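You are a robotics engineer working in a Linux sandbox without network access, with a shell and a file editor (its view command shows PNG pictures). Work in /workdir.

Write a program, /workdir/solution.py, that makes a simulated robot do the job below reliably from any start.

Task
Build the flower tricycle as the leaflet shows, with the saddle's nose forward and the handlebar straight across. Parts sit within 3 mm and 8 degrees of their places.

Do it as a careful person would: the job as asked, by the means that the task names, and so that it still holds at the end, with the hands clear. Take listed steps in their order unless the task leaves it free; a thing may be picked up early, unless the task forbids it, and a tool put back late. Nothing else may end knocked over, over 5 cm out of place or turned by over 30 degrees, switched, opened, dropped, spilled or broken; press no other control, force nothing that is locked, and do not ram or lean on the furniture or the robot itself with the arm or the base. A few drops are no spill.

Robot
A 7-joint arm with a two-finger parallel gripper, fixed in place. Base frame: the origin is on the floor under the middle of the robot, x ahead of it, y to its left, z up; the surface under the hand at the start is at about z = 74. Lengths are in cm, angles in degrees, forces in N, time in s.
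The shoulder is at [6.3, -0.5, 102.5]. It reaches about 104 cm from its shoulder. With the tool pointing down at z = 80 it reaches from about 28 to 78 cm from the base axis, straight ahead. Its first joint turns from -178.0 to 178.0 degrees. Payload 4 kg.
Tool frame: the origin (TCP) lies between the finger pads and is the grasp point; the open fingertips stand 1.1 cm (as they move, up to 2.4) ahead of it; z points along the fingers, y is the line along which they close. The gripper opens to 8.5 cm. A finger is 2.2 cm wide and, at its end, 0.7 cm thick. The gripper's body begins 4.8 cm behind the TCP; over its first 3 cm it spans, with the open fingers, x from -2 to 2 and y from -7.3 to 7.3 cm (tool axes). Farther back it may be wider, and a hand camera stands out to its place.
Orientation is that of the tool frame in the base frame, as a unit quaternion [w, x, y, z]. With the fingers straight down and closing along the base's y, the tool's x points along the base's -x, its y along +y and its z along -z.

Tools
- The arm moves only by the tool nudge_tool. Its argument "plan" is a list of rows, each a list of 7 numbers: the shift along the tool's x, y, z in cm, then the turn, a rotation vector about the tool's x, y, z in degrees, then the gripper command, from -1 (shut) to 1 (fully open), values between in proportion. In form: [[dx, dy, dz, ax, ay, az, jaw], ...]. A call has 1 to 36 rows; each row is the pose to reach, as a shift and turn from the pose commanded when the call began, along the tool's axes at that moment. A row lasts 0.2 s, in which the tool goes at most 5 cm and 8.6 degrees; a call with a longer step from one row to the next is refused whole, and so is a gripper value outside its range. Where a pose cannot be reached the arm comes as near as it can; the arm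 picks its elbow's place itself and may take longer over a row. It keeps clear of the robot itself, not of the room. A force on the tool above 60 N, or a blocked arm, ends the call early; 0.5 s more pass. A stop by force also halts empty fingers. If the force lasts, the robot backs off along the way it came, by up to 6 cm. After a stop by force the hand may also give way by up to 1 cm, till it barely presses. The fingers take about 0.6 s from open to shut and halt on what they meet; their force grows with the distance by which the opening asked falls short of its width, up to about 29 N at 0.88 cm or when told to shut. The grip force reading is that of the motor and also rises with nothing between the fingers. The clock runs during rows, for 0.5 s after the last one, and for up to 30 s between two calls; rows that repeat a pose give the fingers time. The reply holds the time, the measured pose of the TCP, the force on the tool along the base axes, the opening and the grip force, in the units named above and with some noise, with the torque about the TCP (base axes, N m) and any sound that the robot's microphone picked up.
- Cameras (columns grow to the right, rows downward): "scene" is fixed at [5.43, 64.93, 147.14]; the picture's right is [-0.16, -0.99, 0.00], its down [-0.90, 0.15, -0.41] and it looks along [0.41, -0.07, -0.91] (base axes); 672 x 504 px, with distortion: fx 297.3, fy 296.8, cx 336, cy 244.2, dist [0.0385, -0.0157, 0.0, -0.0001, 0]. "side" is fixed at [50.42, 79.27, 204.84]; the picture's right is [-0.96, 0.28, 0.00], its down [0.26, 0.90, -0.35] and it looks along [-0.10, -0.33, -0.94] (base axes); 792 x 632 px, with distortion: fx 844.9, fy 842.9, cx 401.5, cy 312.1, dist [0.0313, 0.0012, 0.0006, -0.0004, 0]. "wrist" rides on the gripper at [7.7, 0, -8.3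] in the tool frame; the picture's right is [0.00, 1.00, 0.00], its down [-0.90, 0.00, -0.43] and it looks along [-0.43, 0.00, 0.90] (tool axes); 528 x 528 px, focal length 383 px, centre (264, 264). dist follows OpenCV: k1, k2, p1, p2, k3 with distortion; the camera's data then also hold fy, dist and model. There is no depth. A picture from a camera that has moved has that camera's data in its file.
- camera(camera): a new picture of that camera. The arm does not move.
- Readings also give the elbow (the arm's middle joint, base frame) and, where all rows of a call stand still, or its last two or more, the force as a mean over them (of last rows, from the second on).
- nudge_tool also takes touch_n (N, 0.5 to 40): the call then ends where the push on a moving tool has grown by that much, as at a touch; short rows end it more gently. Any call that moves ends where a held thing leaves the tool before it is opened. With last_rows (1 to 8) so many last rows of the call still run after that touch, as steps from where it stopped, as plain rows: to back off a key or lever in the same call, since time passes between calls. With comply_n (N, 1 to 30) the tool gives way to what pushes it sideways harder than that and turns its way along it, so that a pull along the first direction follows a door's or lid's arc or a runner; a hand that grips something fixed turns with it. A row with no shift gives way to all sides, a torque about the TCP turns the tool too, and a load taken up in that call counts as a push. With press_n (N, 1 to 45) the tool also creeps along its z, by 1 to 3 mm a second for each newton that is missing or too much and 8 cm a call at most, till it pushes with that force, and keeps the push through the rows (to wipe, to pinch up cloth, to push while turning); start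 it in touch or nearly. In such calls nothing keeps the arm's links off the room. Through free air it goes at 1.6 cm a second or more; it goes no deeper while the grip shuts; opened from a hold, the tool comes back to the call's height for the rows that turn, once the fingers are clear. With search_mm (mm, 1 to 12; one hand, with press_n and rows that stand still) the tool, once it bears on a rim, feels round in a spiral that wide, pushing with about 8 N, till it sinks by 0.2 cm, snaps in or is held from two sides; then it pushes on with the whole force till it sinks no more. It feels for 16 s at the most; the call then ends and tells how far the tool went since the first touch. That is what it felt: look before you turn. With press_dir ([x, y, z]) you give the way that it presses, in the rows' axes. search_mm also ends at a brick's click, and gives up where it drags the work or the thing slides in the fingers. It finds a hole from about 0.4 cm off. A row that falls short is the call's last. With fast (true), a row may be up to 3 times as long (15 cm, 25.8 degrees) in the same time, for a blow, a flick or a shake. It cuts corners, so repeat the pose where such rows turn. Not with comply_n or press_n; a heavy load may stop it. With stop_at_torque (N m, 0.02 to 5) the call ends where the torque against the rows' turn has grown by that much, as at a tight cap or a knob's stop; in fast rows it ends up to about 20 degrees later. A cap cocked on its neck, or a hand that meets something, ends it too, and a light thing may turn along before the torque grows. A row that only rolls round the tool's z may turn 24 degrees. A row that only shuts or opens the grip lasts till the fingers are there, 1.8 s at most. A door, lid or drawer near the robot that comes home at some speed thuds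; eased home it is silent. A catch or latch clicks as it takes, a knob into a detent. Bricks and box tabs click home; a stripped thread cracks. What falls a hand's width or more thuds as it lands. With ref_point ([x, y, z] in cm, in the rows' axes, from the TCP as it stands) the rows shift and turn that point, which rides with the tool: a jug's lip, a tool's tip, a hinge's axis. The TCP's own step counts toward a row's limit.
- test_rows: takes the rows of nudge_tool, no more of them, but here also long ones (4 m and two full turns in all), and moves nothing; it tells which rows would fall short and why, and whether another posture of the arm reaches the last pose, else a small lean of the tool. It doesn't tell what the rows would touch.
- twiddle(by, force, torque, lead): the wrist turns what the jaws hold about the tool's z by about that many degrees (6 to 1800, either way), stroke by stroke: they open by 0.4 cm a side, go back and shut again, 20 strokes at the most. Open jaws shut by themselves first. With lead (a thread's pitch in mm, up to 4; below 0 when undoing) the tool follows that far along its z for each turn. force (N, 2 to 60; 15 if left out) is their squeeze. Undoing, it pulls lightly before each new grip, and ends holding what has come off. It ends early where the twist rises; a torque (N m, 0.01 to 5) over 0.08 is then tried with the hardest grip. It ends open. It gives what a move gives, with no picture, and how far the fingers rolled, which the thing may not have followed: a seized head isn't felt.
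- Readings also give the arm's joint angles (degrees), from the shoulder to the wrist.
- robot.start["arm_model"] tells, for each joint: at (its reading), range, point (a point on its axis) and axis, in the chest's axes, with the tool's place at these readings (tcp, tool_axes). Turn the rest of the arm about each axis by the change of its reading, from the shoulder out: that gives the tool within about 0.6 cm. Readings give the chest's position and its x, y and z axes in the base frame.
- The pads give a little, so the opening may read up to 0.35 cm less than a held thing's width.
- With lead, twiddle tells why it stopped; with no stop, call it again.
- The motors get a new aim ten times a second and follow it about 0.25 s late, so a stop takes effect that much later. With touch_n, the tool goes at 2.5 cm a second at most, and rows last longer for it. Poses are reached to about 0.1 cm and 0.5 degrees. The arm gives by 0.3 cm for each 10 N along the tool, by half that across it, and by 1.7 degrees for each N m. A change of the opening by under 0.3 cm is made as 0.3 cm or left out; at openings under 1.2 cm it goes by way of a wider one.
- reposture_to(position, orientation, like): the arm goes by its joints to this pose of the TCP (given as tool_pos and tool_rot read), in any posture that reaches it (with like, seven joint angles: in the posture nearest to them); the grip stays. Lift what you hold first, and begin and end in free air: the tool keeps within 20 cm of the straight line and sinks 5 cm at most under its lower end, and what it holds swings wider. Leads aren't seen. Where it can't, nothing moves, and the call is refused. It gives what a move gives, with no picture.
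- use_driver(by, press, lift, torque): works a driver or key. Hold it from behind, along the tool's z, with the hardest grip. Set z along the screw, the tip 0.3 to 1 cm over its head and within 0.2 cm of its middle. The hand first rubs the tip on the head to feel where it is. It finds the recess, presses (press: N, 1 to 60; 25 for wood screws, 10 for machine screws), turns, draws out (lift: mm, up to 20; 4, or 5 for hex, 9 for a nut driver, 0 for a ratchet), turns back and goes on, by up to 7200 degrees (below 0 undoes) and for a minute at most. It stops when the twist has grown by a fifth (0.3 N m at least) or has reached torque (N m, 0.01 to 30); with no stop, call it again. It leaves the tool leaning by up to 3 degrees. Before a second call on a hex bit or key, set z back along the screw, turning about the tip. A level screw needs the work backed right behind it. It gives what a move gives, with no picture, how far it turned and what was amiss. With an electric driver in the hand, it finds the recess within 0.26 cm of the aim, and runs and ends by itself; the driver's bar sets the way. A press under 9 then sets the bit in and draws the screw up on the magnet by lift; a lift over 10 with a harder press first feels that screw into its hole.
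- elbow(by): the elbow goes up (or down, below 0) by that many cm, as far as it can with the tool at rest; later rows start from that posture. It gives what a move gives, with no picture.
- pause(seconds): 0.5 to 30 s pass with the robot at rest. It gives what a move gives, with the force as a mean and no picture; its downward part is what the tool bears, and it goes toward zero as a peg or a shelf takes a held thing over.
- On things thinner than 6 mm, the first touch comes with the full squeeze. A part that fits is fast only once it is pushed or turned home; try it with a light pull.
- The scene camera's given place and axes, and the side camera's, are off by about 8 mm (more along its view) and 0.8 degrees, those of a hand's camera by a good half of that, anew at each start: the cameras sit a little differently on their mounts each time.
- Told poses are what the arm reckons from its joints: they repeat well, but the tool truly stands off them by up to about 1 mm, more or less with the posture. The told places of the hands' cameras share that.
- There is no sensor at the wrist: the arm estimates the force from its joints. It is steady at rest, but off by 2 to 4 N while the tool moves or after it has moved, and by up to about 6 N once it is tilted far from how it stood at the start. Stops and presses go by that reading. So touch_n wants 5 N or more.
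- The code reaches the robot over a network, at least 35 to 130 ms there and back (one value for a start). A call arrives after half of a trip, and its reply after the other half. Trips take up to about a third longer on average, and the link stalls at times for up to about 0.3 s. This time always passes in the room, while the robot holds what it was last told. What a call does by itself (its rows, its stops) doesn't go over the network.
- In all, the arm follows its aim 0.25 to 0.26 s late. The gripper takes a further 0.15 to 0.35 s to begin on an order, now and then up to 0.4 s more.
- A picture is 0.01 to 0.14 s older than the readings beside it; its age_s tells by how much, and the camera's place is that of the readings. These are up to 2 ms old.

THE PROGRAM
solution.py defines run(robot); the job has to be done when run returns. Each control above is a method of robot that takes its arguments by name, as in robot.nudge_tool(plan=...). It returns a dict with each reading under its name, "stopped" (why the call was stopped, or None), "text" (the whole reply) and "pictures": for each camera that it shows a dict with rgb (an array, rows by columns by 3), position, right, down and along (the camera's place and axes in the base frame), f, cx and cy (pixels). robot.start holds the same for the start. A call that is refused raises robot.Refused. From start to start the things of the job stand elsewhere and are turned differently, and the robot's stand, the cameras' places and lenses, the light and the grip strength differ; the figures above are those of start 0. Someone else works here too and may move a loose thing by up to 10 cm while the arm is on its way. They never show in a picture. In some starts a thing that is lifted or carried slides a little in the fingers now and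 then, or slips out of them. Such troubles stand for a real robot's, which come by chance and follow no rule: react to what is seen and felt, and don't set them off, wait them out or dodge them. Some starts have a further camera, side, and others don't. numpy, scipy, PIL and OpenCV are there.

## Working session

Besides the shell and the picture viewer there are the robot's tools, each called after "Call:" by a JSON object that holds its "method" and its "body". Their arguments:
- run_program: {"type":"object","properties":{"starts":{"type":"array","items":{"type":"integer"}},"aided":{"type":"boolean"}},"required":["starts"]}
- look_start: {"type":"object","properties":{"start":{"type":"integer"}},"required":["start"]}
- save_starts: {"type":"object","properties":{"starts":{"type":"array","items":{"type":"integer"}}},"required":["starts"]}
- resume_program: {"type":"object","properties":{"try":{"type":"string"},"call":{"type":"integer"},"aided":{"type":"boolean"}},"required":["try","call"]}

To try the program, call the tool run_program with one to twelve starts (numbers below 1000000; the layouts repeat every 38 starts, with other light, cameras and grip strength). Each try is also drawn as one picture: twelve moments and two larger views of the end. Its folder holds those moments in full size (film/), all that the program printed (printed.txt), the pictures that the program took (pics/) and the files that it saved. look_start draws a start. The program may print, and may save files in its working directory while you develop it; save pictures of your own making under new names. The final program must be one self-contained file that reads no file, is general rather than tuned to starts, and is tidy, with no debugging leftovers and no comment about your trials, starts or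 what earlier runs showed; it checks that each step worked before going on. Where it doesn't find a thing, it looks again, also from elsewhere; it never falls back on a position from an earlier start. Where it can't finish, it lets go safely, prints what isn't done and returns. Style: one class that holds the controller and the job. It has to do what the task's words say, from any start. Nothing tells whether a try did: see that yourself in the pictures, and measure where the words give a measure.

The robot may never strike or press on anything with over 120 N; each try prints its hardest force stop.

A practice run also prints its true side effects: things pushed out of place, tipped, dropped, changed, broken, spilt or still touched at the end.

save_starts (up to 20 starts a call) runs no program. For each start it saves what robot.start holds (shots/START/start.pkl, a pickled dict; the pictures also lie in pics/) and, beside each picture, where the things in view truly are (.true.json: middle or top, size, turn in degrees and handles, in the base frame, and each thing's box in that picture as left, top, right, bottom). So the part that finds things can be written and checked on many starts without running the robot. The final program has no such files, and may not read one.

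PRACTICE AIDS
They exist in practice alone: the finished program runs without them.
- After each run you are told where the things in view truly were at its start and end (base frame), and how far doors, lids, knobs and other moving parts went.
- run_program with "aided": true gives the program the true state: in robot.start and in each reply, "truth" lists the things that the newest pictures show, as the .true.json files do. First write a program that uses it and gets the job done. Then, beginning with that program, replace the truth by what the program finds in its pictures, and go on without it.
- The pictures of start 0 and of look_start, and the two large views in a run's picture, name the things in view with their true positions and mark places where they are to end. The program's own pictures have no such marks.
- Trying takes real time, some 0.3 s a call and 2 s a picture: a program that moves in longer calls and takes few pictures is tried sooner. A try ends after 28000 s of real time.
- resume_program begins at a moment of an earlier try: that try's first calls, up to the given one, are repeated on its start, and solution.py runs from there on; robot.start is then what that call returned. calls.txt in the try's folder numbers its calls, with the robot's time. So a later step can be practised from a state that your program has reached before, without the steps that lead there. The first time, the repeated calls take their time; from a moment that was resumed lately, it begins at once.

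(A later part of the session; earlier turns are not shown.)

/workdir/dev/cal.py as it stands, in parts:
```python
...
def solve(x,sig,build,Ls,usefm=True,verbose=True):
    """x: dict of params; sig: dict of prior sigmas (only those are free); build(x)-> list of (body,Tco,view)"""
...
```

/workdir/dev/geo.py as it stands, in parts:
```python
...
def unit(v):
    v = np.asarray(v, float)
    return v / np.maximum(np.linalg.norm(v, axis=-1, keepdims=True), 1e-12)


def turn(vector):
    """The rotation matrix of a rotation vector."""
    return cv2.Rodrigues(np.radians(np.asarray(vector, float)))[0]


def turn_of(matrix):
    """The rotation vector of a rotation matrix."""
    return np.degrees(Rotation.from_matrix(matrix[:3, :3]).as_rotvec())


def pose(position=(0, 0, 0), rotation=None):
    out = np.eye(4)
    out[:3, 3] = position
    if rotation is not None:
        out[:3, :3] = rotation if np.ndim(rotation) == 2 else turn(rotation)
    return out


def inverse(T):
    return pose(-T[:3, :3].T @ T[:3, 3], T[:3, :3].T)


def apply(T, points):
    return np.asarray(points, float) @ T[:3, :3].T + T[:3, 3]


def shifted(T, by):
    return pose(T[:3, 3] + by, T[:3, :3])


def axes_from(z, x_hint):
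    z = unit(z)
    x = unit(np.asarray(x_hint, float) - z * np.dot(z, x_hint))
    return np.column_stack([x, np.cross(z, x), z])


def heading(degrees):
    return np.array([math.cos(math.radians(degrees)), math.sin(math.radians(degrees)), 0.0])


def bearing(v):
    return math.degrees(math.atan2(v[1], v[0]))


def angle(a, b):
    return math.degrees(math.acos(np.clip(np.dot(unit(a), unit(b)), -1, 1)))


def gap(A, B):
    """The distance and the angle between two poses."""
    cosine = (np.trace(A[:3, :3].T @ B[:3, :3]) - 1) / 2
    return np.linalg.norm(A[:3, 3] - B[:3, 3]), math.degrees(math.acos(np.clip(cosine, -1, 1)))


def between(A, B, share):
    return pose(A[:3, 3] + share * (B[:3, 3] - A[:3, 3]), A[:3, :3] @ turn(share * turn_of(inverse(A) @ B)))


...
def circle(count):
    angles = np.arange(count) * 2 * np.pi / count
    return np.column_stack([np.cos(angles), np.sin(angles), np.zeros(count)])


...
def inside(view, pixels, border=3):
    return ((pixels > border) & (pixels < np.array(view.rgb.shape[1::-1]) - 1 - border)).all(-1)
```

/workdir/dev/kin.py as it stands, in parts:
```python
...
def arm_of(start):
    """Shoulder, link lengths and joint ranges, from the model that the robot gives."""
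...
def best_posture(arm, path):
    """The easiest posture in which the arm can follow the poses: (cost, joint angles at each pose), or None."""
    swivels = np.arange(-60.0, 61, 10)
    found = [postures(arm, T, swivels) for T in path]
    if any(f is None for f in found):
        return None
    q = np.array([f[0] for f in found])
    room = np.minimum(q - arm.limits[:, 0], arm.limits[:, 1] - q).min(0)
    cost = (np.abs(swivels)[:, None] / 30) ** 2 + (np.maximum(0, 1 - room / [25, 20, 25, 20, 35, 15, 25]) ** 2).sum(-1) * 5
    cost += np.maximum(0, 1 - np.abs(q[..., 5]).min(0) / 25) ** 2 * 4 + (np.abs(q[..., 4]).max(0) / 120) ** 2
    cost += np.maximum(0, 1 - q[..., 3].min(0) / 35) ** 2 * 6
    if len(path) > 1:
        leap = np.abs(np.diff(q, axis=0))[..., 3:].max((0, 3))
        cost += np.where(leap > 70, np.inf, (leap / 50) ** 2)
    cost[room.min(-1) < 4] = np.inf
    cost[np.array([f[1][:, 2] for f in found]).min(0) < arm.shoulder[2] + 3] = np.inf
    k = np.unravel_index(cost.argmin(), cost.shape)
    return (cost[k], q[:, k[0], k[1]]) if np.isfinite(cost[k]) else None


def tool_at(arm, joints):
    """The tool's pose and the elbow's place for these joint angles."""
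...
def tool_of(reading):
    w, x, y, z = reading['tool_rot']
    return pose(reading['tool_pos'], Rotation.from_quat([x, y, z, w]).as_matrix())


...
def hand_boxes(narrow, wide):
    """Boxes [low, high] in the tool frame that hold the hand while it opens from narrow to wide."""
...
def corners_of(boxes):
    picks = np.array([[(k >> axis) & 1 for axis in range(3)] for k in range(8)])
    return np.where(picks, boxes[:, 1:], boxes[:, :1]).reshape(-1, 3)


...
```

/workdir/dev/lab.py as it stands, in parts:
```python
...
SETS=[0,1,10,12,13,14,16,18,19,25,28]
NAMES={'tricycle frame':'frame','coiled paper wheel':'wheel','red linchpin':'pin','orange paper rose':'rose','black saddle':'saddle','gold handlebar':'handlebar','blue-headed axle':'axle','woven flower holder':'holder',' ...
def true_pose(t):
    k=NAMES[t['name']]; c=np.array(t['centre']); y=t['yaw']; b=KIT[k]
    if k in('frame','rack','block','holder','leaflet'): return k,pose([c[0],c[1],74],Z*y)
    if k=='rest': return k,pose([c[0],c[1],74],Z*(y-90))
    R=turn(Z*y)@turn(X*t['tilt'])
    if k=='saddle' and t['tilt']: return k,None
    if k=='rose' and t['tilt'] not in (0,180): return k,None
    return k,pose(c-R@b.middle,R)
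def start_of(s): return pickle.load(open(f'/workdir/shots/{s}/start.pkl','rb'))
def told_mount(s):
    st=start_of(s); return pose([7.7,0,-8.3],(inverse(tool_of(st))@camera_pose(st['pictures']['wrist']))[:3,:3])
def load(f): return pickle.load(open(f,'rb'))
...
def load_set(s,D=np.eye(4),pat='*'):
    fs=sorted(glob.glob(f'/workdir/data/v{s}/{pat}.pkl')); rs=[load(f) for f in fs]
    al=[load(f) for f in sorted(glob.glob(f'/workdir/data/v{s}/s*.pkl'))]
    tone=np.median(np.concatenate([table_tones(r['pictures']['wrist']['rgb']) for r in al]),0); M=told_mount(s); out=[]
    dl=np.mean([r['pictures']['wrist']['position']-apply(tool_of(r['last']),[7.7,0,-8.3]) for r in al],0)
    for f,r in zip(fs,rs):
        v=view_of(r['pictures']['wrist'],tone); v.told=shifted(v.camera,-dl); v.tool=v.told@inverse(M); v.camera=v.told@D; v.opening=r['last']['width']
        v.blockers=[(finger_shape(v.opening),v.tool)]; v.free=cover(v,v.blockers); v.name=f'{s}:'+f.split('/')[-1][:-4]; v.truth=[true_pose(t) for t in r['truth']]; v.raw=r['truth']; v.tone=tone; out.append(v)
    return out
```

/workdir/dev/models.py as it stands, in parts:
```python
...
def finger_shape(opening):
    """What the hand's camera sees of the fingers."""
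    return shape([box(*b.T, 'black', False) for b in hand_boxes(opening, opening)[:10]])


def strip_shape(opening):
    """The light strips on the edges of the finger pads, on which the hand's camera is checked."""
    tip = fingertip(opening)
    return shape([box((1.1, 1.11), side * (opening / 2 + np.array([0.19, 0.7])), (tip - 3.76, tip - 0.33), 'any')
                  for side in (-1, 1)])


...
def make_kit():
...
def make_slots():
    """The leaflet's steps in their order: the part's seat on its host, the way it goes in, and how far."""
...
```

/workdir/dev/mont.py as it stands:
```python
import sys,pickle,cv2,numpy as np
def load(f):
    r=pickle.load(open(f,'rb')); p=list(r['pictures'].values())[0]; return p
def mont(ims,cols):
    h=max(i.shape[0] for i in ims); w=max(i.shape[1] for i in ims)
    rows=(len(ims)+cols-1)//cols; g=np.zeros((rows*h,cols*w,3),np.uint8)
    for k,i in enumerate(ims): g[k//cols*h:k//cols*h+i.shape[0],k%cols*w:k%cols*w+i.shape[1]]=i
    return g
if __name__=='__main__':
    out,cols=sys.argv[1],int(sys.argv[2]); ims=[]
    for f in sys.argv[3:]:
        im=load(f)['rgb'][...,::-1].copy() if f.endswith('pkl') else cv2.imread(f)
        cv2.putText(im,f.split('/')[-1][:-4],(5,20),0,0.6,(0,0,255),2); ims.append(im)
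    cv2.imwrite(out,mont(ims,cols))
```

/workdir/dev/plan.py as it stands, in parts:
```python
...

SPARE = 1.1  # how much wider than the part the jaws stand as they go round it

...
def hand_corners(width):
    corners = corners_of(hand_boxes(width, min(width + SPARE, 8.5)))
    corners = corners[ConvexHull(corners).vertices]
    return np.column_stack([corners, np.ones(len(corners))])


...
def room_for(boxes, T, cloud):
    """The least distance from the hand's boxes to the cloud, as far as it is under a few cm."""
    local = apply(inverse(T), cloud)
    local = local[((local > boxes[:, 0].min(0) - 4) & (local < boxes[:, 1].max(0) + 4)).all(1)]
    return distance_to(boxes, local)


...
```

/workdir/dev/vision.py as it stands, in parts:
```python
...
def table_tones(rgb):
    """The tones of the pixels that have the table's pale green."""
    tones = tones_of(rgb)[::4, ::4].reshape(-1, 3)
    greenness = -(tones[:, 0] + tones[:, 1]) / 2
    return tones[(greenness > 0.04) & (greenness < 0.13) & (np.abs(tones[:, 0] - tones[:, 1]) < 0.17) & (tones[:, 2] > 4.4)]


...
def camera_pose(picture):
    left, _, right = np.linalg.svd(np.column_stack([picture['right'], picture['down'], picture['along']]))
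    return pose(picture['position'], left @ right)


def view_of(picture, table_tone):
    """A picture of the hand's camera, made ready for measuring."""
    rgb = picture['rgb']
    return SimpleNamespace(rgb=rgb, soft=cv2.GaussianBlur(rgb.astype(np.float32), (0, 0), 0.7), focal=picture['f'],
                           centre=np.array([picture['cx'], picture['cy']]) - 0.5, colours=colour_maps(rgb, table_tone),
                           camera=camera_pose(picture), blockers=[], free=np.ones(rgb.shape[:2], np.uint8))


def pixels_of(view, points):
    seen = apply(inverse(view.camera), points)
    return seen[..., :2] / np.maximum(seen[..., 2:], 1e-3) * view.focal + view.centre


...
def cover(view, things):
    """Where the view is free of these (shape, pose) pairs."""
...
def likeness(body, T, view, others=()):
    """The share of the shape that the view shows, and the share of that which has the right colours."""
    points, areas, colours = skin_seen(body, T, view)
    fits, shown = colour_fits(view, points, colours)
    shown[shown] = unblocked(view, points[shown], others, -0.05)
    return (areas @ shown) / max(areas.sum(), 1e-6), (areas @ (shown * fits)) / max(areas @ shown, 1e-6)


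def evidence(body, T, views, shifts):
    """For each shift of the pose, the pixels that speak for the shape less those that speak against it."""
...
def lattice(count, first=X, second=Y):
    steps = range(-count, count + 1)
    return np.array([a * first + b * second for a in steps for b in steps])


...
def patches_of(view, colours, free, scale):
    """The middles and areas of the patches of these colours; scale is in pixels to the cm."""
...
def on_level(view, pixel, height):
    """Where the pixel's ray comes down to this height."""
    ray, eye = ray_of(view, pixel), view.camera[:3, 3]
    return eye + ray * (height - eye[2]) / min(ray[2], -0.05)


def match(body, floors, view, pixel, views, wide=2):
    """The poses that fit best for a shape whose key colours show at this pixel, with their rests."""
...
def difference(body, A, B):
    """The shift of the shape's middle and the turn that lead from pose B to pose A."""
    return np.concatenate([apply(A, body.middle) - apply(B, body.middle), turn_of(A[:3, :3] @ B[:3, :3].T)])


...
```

```bash
cd /workdir && cat > dev/job.py <<'E'


# ---------------------------------------------------------------- the job

CAMERA_PLACE = (7.7, 0, -8.3)
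OPEN = 8.5
HEADROOM = 19.0  # over the table: above the finished tricycle
STOCK = {'leaflet': 1, 'frame': 1, 'block': 1, 'holder': 1, 'handlebar': 1, 'wheel': 3, 'rack': 1, 'axle': 1, 'rest': 1,
         'rose': 2, 'pin': 2, 'saddle': 1}
RESTING, TUMBLED = (1, 1, 0.05, 0.7, 0.7, 15), (1, 1, 1, 12, 12, 15)


class Stuck(Exception):
    """A step can't be done in the way that it was tried."""


class TricycleBuilder:
    """Moves the arm, keeps a model of what is on the table, and builds the tricycle."""

    def __init__(self, robot):
        picture = robot.start['pictures']['wrist']
        self.robot, self.arm, self.kit, self.slots = robot, arm_of(robot.start), make_kit(), make_slots()
        self.note(robot.start)
        self.opening = OPEN
        self.mount = pose(CAMERA_PLACE, self.tool[:3, :3].T @ camera_pose(picture)[:3, :3])
        self.camera_offsets, self.correction = [], np.eye(4)
        self.table, self.table_outline = 74.0, None
        self.table_tone = np.median(table_tones(picture['rgb']), 0)
        self.things, self.held, self.spurned = [], None, []
        self.stand = np.vstack([circle(60) * radius + Z * z for radius, z in STAND])

    # ------------------------------------------------------------ moving

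    def note(self, reply):
        self.tool, self.width, self.joints = tool_of(reply), reply['width'], np.array(reply['joint angles'])
        return reply

    def move(self, *stops, pace=3.5, settle=1, **options):
        """Goes through the poses on straight lines, at pace cm a row; tells why it was stopped, if it was."""
        path, last = [], self.tool
        for stop in stops:
            distance, swing = gap(last, stop)
            count = max(1, math.ceil(distance / pace), math.ceil(swing / 7))
            path += [between(last, stop, k / count) for k in range(1, count + 1)]
            last = stop
        path += [last] * settle
        for first in range(0, len(path), 36):
            steps = [inverse(self.tool) @ T for T in path[first:first + 36]]
            rows = [[*map(float, (*step[:3, 3], *turn_of(step))), 2 * self.opening / OPEN - 1] for step in steps]
            stopped = self.note(self.robot.nudge_tool(plan=rows, **options))['stopped']
            if stopped:
                return stopped
        return None

    def glide(self, *stops, pace=3.5):
        """A move through free air, which has to arrive."""
        stopped = self.move(*stops, pace=pace)
        self.check_held(stopped)
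        distance, swing = gap(self.tool, stops[-1])
        if distance > 0.6 or swing > 3:
            raise Stuck(f'the hand did not get where it was sent ({stopped})')

    def set_jaws(self, opening):
        self.opening = min(opening, OPEN)
        self.move(self.tool, settle=2)

    def check_held(self, stopped=None):
        if self.held and self.width < self.held.width - 0.75:
            part, self.held = self.held, None
            part.pose, part.lost = self.tool @ part.grip, True
            raise Stuck(f'the {part.kind} left the fingers')

    def load_at(self, tool):
        """Points of what the hand holds."""
        return apply(tool @ self.held.grip, self.held.body.cloud[::3]) if self.held else np.zeros((0, 3))

    def raised(self, tool, hanging=0.0):
        """The pose, lifted till the hand and its load pass over everything but the leaflet."""
        lowest = min((tool[2] @ hand_corners(OPEN - SPARE).T).min(), (tool[2] @ hand_corners(0.0).T).min() - hanging,
                     self.load_at(tool)[:, 2].min(initial=np.inf))
        return shifted(tool, Z * max(0, self.table + HEADROOM - lowest))

    def obstacles(self, *spared):
        clouds = [apply(t.pose, t.body.cloud) for t in self.things
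                  if not (t.lost or t is self.held or any(t is other for other in spared))]
        return np.vstack([self.stand, *clouds])

    def is_clear(self, poses, margin, cloud):
        """Whether the hand and its load keep this far from the table and the cloud at each of the poses."""
        boxes, tree = hand_boxes(*[min(self.width, OPEN)] * 2), cKDTree(cloud)
        for T in poses:
            load = self.load_at(T)
            if (min(apply(T, corners_of(boxes))[:, 2].min(), load[:, 2].min(initial=np.inf)) < self.table + margin
                    or room_for(boxes, T, cloud).min() < margin
                    or tree.query(load, distance_upper_bound=margin + 0.2)[0].min(initial=np.inf) < np.inf):
                return False
        return True

    def lines_clear(self, stops, margin):
        poses = [between(A, B, share) for A, B in zip(stops, stops[1:])
                 for share in np.linspace(0, 1, 2 + int(gap(A, B)[0] / 1.5))]
        return self.is_clear(poses, margin, self.obstacles())

    def swing_clear(self, first, last, cloud):
        """Whether the joints can turn evenly from one posture to the other."""
        shares = np.linspace(0, 1, 3 + int(np.abs(last - first).max() / 5))
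        poses = [tool_at(self.arm, first + share * (last - first))[0] for share in shares]
        places = np.array([T[:3, 3] for T in poses])
        bulge = np.linalg.norm(places - places[0] - shares[:, None] * (places[-1] - places[0]), axis=1).max()
        sag = min(places[0, 2], places[-1, 2]) - places[:, 2].min()
        return bulge < 16 and sag < 3.5 and self.is_clear(poses[1:-1], 1.5, cloud)

    def swing_to(self, target, joints):
        x, y, z, w = Rotation.from_matrix(target[:3, :3]).as_quat().tolist()
        reply = self.note(self.robot.reposture_to(position=target[:3, 3].tolist(), orientation=[w, x, y, z],
                                                  like=joints.tolist()))
        self.check_held(reply['stopped'])
        if gap(self.tool, target)[0] > 1.5:
            raise Stuck(f"the arm stopped on its way ({reply['stopped']})")

    def rise(self):
        above = self.raised(self.tool)
        if above[2, 3] > self.tool[2, 3] + 0.5:
            self.move(above, settle=0)
            self.check_held()

    def travel(self, target, joints=None):
        """Takes the hand by the joints to a pose high over the table, by way of higher postures where needed."""
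        if joints is None:
            posture = best_posture(self.arm, [target])
            if posture is None:
                raise Stuck('a pose is out of reach')
            joints = posture[1][0]
        self.rise()
        cloud = self.obstacles()
        for route in range(5):
            now = self.joints
            if gap(self.tool, target)[0] < 0.3 and np.abs(now - joints).max() < 5:
                return
            middle = (now + joints) / 2
            folded = [np.array([q[0], 15, q[2] / 2, 75, q[4] / 2, 75, q[6]]) for q in (now, middle, joints)]
            stops = [[], [middle], [middle - [0, 12, 0, 0, 0, 0, 0]], folded[1:2], folded][route]
            if route < 4 and not all(self.swing_clear(a, b, cloud) for a, b in zip([now, *stops], [*stops, joints])):
                continue
            try:
                for stop in stops:
                    self.swing_to(tool_at(self.arm, stop)[0], stop)
                self.swing_to(target, joints)
                return
            except self.robot.Refused:
                continue
        raise Stuck('the arm found no way to a pose')

    # ------------------------------------------------------------ looking

    def snapshot(self):
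        picture = self.robot.camera(camera='wrist')['pictures']['wrist']
        if not self.things:
            self.camera_offsets.append(picture['position'] - apply(self.tool, CAMERA_PLACE))
        return picture, self.width

    def view_from(self, picture, width):
        view = view_of(picture, self.table_tone)
        view.told = shifted(view.camera, -np.mean(self.camera_offsets, 0))
        view.camera, view.tool = view.told @ self.correction, view.told @ inverse(self.mount)
        fingers = finger_shape(min(width, OPEN))
        view.in_hand = SimpleNamespace(**{**vars(view), 'camera': self.mount @ self.correction,
                                          'blockers': [(fingers, np.eye(4))]})
        view.blockers = [(fingers, view.tool)] + ([(self.held.body, view.tool @ self.held.grip)] if self.held else [])
        view.free = cover(view, view.blockers)
        return view

    def look(self):
        view = self.view_from(*self.snapshot())
        self.tool = view.tool
        return view

    def look_at(self, point, distance, yaw=0, lean=8):
        """Brings the camera over a point, leaning outward, with the point a little above the picture's middle."""
        outward = unit(point * [1, 1, 0])
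        sight = unit(outward * math.tan(math.radians(lean)) - Z)
        camera = pose(point - distance * sight, axes_from(sight, turn(Z * (yaw - 90)) @ outward) @ turn(-6 * X))
        self.travel(self.raised(camera @ inverse(self.mount)))

    def sweep(self, radius, lean, shift=0):
        """Takes pictures from high up, turning to both sides till the table ends."""
        first, shots = bearing(self.tool[:3, 3]) + shift, []
        for sense in (1, -1):
            for k in range(int(sense < 0), 4):
                outward = heading(first + sense * 27 * k)
                self.look_at(outward * radius + Z * self.table, 56, lean=lean)
                shots.append(self.snapshot())
                if len(table_tones(shots[-1][0]['rgb'][:, ::sense][:, :110])) < 400:
                    break
        return shots

    def measure_table(self, views):
        points = []
        for view in views:
            mask = cv2.morphologyEx(np.uint8(view.colours['table'] > 200), cv2.MORPH_OPEN, np.ones((21, 21)))
            points += [on_level(view, pixel, self.table)[:2]
                       for contour in cv2.findContours(mask, cv2.RETR_EXTERNAL, cv2.CHAIN_APPROX_SIMPLE)[0]
                       if cv2.contourArea(contour) > 4000 for pixel in cv2.convexHull(contour)[:, 0]]
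        self.table_outline = cv2.convexHull(np.float32(points))

    def inside_table(self, point):
        return cv2.pointPolygonTest(self.table_outline, (float(point[0]), float(point[1])), True)

    def others(self, thing):
        return [(t.body, t.pose) for t in self.things if not (t is thing or t is self.held or t.lost)]

    def all_of(self, kind):
        return [thing for thing in self.things if thing.kind == kind]

    def floors_at(self, point):
        """The heights of the level tops that a part near this point may lie on."""
        tops = [(t, height) for kind, height in (('block', BLOCK_TOP), ('frame', BOARD)) for t in self.all_of(kind)]
        return [self.table] + [self.table + height for t, height in tops
                               if (np.abs(apply(inverse(t.pose), point)[:2]) < t.body.corners[:, :2].max(0)).all()]

    def judge(self, body, T, views, spread, others, reaches=(4, 3, 2)):
        """Fits a pose to the views, and rates it from 0 to 1 by its edges and by its colours in the last view."""
        found = fit(body, T, views, spread, reaches, others)
        found.share, found.colour = likeness(body, found.pose, views[-1], others)
        found.quality = found.colour * found.agreement * min(1, 0.2 + 1.2 * found.share)
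        return found

    def search(self, thing, view, views=None):
        """The poses in which the view shows something like this thing, best first."""
        body, others, views = thing.body, self.others(thing), views or [view]
        lookalikes = [(b, T) for b, T in others if 'print' in b.keys or set(body.keys) & {p.colour for p in b.pieces}]
        scale = view.focal / (view.camera[2, 3] - self.table)
        found = []
        for pixel, area in patches_of(view, body.keys, view.free * cover(view, lookalikes), scale):
            place = on_level(view, pixel, self.table + 1.5)
            size = area * (np.linalg.norm(place - view.camera[:3, 3]) / view.focal) ** 2 / body.key_area
            if not 0.25 < size < 5 or self.inside_table(place) < (-25 if thing.kind == 'leaflet' else -1):
                continue
            floors = self.floors_at(place) if body.grips else [self.table]
            for T, rest in match(body, floors, view, pixel, views, 6 if thing.kind == 'leaflet' else 2):
                reach = int(np.clip(body.radius * scale / 12, 3, 9))
                found.append(self.judge(body, T, views, RESTING, others, (reach, (reach + 2) // 2, 2)))
        places = [apply(T, b.middle) for b, T in others if b is body]
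        found = [f for f in found if f.quality > 0.22
                 and all(np.linalg.norm(apply(f.pose, body.middle) - p) > 0.6 * body.radius for p in places)]
        return sorted(found, key=lambda f: -f.quality)

    def set_pose(self, thing, T):
        """Notes where a thing is; what is mounted on it goes along."""
        for slot in self.slots:
            if slot.part and slot.host == thing.kind and slot.part is not self.held:
                self.set_pose(slot.part, T @ inverse(thing.pose) @ slot.part.pose)
        thing.pose, thing.lost = T, False

    def find_lost(self, views, kinds=STOCK):
        """Looks in the views for each thing whose place isn't known."""
        for kind in kinds:
            lost = [thing for thing in self.all_of(kind) if thing.lost]
            found = sorted([f for view in views if lost for f in self.search(lost[0], view)], key=lambda f: -f.quality)
            for thing in lost:
                if found:
                    self.set_pose(thing, found[0].pose)
                    place = apply(thing.pose, thing.body.middle)
                    found = [f for f in found
                             if np.linalg.norm(apply(f.pose, thing.body.middle) - place) > 0.8 * thing.body.radius]

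    def is_mounted(self, thing):
        return any(slot.part is thing for slot in self.slots)

    def keep_track(self, view, *spared):
        """Checks that the loose things in view are still in their places, and finds those that were moved."""
        for thing in self.things:
            if thing.lost or thing is self.held or self.is_mounted(thing) or any(thing is other for other in spared):
                continue
            others = self.others(thing)
            if likeness(thing.body, thing.pose, view, others)[0] < (0.25 if thing.kind == 'frame' else 0.6):
                continue
            here = self.judge(thing.body, thing.pose, [view], RESTING, others)
            if here.colour * here.agreement < 0.4:
                found = self.search(thing, view)
                if found and found[0].quality > here.quality + 0.1:
                    self.set_pose(thing, nearest_alike(thing.body, found[0].pose, thing.pose))
                elif here.colour < 0.25:
                    thing.lost = True
        self.find_lost([view])

    def calibrate(self):
        """Measures how the camera truly sits, from the frame seen from three sides and from the fingers."""
        frame, = self.all_of('frame')
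        sightings, strips = [], []
        for yaw, opening in ((0, 6.0), (-70, 4.5), (70, 3.2), (-35, 4.5), (35, 4.5), (0, 4.5)):
            try:
                self.look_at(apply(frame.pose, frame.body.middle), 33, yaw, lean=-5)
            except Stuck:
                continue
            self.set_jaws(opening)
            view = self.look()
            strip = strip_shape(opening)
            bare = SimpleNamespace(**{**vars(view.in_hand), 'blockers': []})
            seen = max([fit(strip, pose(shift), [bare], (1, 1, 1, 0.5, 0.5, 0.5), (12, 8, 5, 3, 2))
                        for shift in 0.45 * lattice(1, Y, unit([1, 0, 1]))], key=lambda f: f.agreement)
            if seen.agreement > 0.5:
                strips.append((apply(inverse(bare.camera) @ seen.pose, strip.middle), strip.middle))
            found = self.search(frame, view)
            if not found:
                continue
            seen = fit(frame.body, found[0].pose, [view], (2, 2, 2, 2, 2, 2), (8, 5, 3, 2, 2))
            if seen.agreement > 0.5:
                self.set_pose(frame, seen.pose)
                sightings.append((view, seen))
            if len(sightings) >= 3 and self.solve_mount(frame, sightings[-3:], strips):
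                return
        raise Stuck('the camera could not be checked on the frame')

    def solve_mount(self, frame, sightings, strips):
        """Finds the camera's correction and the frame's pose, and so the table's height, that explain all views."""
        def unpack(x):
            return pose(x[:3], x[3:6]), pose(x[6:9], Z * x[9])

        def misfits(x):
            correction, T = unpack(x)
            rows = [x[:6] / 0.7, [(x[8] - self.table) / 0.3]]
            rows += [(apply(self.mount @ correction, seen) - known) / 0.04 for seen, known in strips]
            for view, seen in sightings:
                off = difference(frame.body, view.camera @ inverse(view.told @ correction) @ T, seen.pose)
                rows.append(np.linalg.solve(np.linalg.cholesky(seen.covariance + np.eye(6) * 0.025 ** 2), off))
            return np.concatenate(rows)

        solved = least_squares(misfits, [0] * 6 + [*frame.pose[:3, 3], bearing(frame.pose[:3, 0])])
        if solved.cost > 25:
            return False
        self.correction, frame.pose = unpack(solved.x)
        self.table = frame.pose[2, 3]
        return True

    def survey(self):
        """Finds the table and everything on it, and checks the camera."""
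        shots = self.sweep(66, 16)
        self.table_tone = np.median(np.concatenate([table_tones(picture['rgb']) for picture, _ in shots]), 0)
        self.things = [SimpleNamespace(kind=kind, body=self.kit[kind], pose=None, lost=True)
                       for kind, count in STOCK.items() for _ in range(count)]
        views = [self.view_from(*shot) for shot in shots]
        self.measure_table(views)
        self.find_lost(views, ['leaflet', 'frame'])
        self.recover(['leaflet', 'frame'])
        self.calibrate()
        self.all_of('leaflet')[0].lost = True
        self.find_lost([self.view_from(*shot) for shot in shots])
        self.recover()

    def recover(self, kinds=STOCK):
        """Looks again for what is missing: where it was last, then all over the table from other places."""
        def missing():
            return [thing for thing in self.things if thing.lost and thing.kind in kinds]
        if missing() and not self.held:
            self.set_jaws(OPEN)
        for thing in missing():
            if thing.lost and thing.pose is not None:
                place = thing.pose[:3, 3] * [1, 1, 0]
                self.look_at(place + Z * self.table, 45, lean=max(8, np.linalg.norm(place) - 58))
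                self.keep_track(self.look())
        for radius, lean, shift in ((76, 22, 13), (50, 8, -7)):
            if missing():
                self.find_lost([self.view_from(*shot) for shot in self.sweep(radius, lean, shift)], kinds)
E
cat >> dev/plan.py <<'E'


def nearest_alike(body, T, near):
    """Of the poses in which a part looks as at T, the one turned least from near."""
    best = min((T @ same for same in body.alike or [np.eye(4)]), key=lambda A: gap(A, near)[1])
    return pose(best[:3, 3], axes_from(best[:3, 2], near[:3, 0])) if body.round else best
E
python3 - <<'E'
s=open('/workdir/dev/plan.py').read()
s=s.replace("SPARE = 1.1 ","STAND = [(16, z) for z in range(72, 93, 2)] + [(12, 94), (9, 97)]  # radii and heights of the robot's own stand\nSPARE = 1.1 ")
open('/workdir/dev/plan.py','w').write(s)
E
cat > dev/t5.py <<'E'
exec(open('/workdir/dev/lab.py').read())
DD=load('/workdir/data/DV.pkl')
def builder(s):
    b=TricycleBuilder(SimpleNamespace(start=start_of(s))); R=[load(f) for f in sorted(glob.glob(f'/workdir/data/v{s}/s*.pkl'))]
    shots=[(r['pictures']['wrist'],r['last']['width']) for r in R]; b.camera_offsets=[r['pictures']['wrist']['position']-apply(tool_of(r['last']),CAMERA_PLACE) for r in R]
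    b.table_tone=np.median(np.concatenate([table_tones(p['rgb']) for p,_ in shots]),0); b.correction=DD[s]
    b.things=[SimpleNamespace(kind=k,body=b.kit[k],pose=None,lost=True) for k,c in STOCK.items() for _ in range(c)]
    V=[b.view_from(*x) for x in shots]; b.measure_table(V); return b,V,R
if __name__=='__main__':
  for s in map(int,sys.argv[1:] or SETS):
    b,V,R=builder(s); t=time.time(); b.find_lost(V); o=[]
    tr=[x for r in R for x in r['truth']]
    for th in b.things:
        if th.lost: o.append(th.kind+':LOST'); continue
        c=apply(th.pose,th.body.middle); L=[x for x in tr if NAMES[x['name']]==th.kind]
        if not L: o.append(th.kind+':?'); continue
        x=min(L,key=lambda x:np.linalg.norm(c-x['centre'])); e=np.linalg.norm(c-x['centre']); tl=angle(th.pose[:3,2],Z); T=true_pose(x)[1]
        ya=0 if T is None else gap(nearest_alike(th.body,th.pose,T),T)[1]
        if th.kind in('pin','block','rack'): ya=min(ya,180-ya)
        if e>0.35 or abs(tl-x['tilt'])>8 or ya>6: o.append(f"{th.kind}:{e:.1f}/{tl:.0f}({x['tilt']})/{ya:.0f}")
    print(s,'%.1fs'%(time.time()-t),*o,flush=True)
    pickle.dump([(t.kind,t.pose,t.lost) for t in b.things],open(f'/workdir/data/v{s}/things.pk','wb'))
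E
export OMP_NUM_THREADS=1 OPENBLAS_NUM_THREADS=1; (python3 dev/t5.py 0 1 10 12 13 14 & python3 dev/t5.py 16 18 19 25 28; wait)
```

```text
16 11.2s leaflet:? block:? wheel:0.7/90(90)/0 axle:1.2/83(90)/7 rose:2.7/64(0)/66 pin:0.8/0(3)/3 saddle:111.8/90(90)/0
0 12.3s leaflet:? holder:0.5/0(0)/1 wheel:0.6/90(90)/0 wheel:0.6/90(90)/0 axle:1.4/83(90)/7 rest:0.3/0(0)/179 rose:3.1/64(0)/66 rose:0.4/0(0)/0 pin:1.2/0(90)/90 saddle:1.6/72(90)/0
1 9.7s leaflet:? wheel:0.7/90(90)/1 wheel:LOST wheel:LOST axle:1.2/83(90)/7 rose:0.4/0(0)/0 rose:2.7/64(0)/65 saddle:0.6/72(90)/0
18 19.4s holder:0.7/0(0)/11 wheel:0.7/90(90)/0 wheel:LOST axle:1.4/83(90)/8 rest:0.6/0(0)/179 rose:2.8/64(0)/65 pin:1.9/0(90)/90
10 13.8s leaflet:? wheel:0.7/90(90)/0 wheel:0.7/90(90)/0 wheel:0.7/90(90)/0 rose:2.4/64(0)/66 pin:1.4/0(87)/87 saddle:0.4/90(90)/0
19 11.5s leaflet:? wheel:0.6/90(90)/0 wheel:0.6/90(90)/0 axle:1.4/83(90)/8 pin:2.2/0(90)/90 pin:1.4/0(90)/90
25 12.2s leaflet:? block:? wheel:0.7/90(90)/1 rest:0.1/0(0)/180 rose:3.2/64(0)/68 rose:2.6/64(0)/67
12 20.5s wheel:0.6/90(90)/0 wheel:0.7/90(90)/1 wheel:0.8/90(90)/1 axle:1.3/83(90)/7 rose:2.2/85(0)/90 pin:2.1/0(90)/90 pin:1.7/0(90)/90
28 11.4s leaflet:? block:? wheel:0.7/90(90)/1 wheel:0.7/90(90)/1 rack:? axle:1.2/83(90)/7 rest:0.1/0(0)/180 rose:3.0/64(0)/65 pin:2.1/0(90)/90 pin:2.1/0(90)/90 saddle:26.2/0(90)/0
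13 14.7s wheel:0.7/90(90)/1 wheel:0.7/90(90)/0 wheel:LOST axle:1.3/83(90)/7 rose:0.5/0(0)/0 saddle:13.3/90(90)/0
14 11.9s leaflet:? wheel:0.7/90(90)/0 wheel:0.6/90(90)/0 wheel:0.7/90(90)/0 axle:1.2/83(90)/7
```

```bash
cd /workdir && python3 - <<'E'
s=open('/workdir/dev/job.py').read()
a=s.index("    def search(self"); b=s.index("    def set_pose")
s=s[:a]+'''    def search(self, thing, view, more_views=()):
        """The poses in which the view shows something like this thing, best first; more views tell the height."""
        body, others = thing.body, self.others(thing)
        lookalikes = [(b, T) for b, T in others if 'print' in b.keys or set(body.keys) & {p.colour for p in b.pieces}]
        scale = view.focal / (view.camera[2, 3] - self.table)
        reach = int(np.clip(body.radius * scale / 12, 3, 9))
        found = []
        for pixel, area in patches_of(view, body.keys, view.free * cover(view, lookalikes), scale):
            place = on_level(view, pixel, self.table + 1.5)
            size = area * (np.linalg.norm(place - view.camera[:3, 3]) / view.focal) ** 2 / body.key_area
            if not 0.25 < size < 5 or self.inside_table(place) < (-25 if thing.kind == 'leaflet' else -1):
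                continue
            views = [v for v in more_views if v is not view and inside(v, pixels_of(v, place), 0)][-2:] + [view]
            floors = self.floors_at(place) if body.grips else [self.table]
            rivals = []
            for T, rest in match(body, floors, view, pixel, views, 6 if thing.kind == 'leaflet' else 2):
                rival = self.judge(body, T, views, RESTING, others, (reach, (reach + 2) // 2, 2))
                weight = evidence(body, rival.pose, views, np.zeros((1, 3)))[0] * (0.3 + rival.agreement)
                rivals.append((weight * (1.08 if rest is body.rests[0] else 1), len(rivals), rival))
            found += [max(rivals)[2]] if rivals else []
        places = [apply(T, b.middle) for b, T in others if b is body]
        found = [f for f in found if f.quality > 0.22
                 and all(np.linalg.norm(apply(f.pose, body.middle) - p) > 0.6 * body.radius for p in places)]
        return sorted(found, key=lambda f: -f.quality)

'''+s[b:]
s=s.replace("for f in self.search(lost[0], view)]","for f in self.search(lost[0], view, views)]").replace("""            found = sorted([f for view in views if lost for f in self.search(lost[0], view, views)], key=lambda f: -f.quality)
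""","""            found = [f for view in views if lost for f in self.search(lost[0], view, views)]
            found.sort(key=lambda f: -f.quality)
""").replace("self.set_pose(thing, found[0].pose)\n                    place","self.set_pose(thing, found[0].pose); thing.q = found[0].quality\n                    place")
open('/workdir/dev/job.py','w').write(s)
s=open('/workdir/dev/t5.py').read()
s=s.replace("o.append(th.kind+':?'); continue","continue").replace('/{ya:.0f}")','/{ya:.0f}q{th.q:.2f}")').replace("    print(s,'%.1fs'","    o.append('minq %s %.2f'%min((t.kind,t.q) for t in b.things if not t.lost and t.q==min(u.q for u in b.things if not u.lost)))\n    print(s,'%.1fs'")
open('/workdir/dev/t5.py','w').write(s)
E
export OMP_NUM_THREADS=1 OPENBLAS_NUM_THREADS=1; (python3 dev/t5.py 0 1 10 12 13 14 & python3 dev/t5.py 16 18 19 25 28; wait)
```

```text
16 22.5s saddle:0.5/72(90)/0q0.32 minq saddle 0.32
0 25.7s wheel:0.6/90(90)/0q0.58 axle:0.4/90(90)/0q0.56 saddle:1.9/0(90)/0q0.26 minq saddle 0.26
1 19.0s wheel:LOST wheel:LOST rose:0.4/0(0)/0q0.59 minq leaflet 0.36
18 39.3s holder:0.4/0(0)/3q0.36 wheel:LOST axle:0.3/90(90)/13q0.43 rest:0.5/0(0)/2q0.59 minq holder 0.36
10 27.7s rose:0.4/0(0)/0q0.46 minq wheel 0.38
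19 24.9s minq holder 0.49
12 38.0s saddle:34.3/72(90)/0q0.69 minq rack 0.34
25 25.9s rose:3.2/64(0)/68q0.66 minq leaflet 0.45
28 20.0s saddle:LOST minq leaflet 0.56
13 25.0s wheel:0.6/90(90)/0q0.55 saddle:13.2/72(90)/0q0.80 minq holder 0.42
14 26.4s axle:0.6/90(90)/13q0.47 minq leaflet 0.41
```

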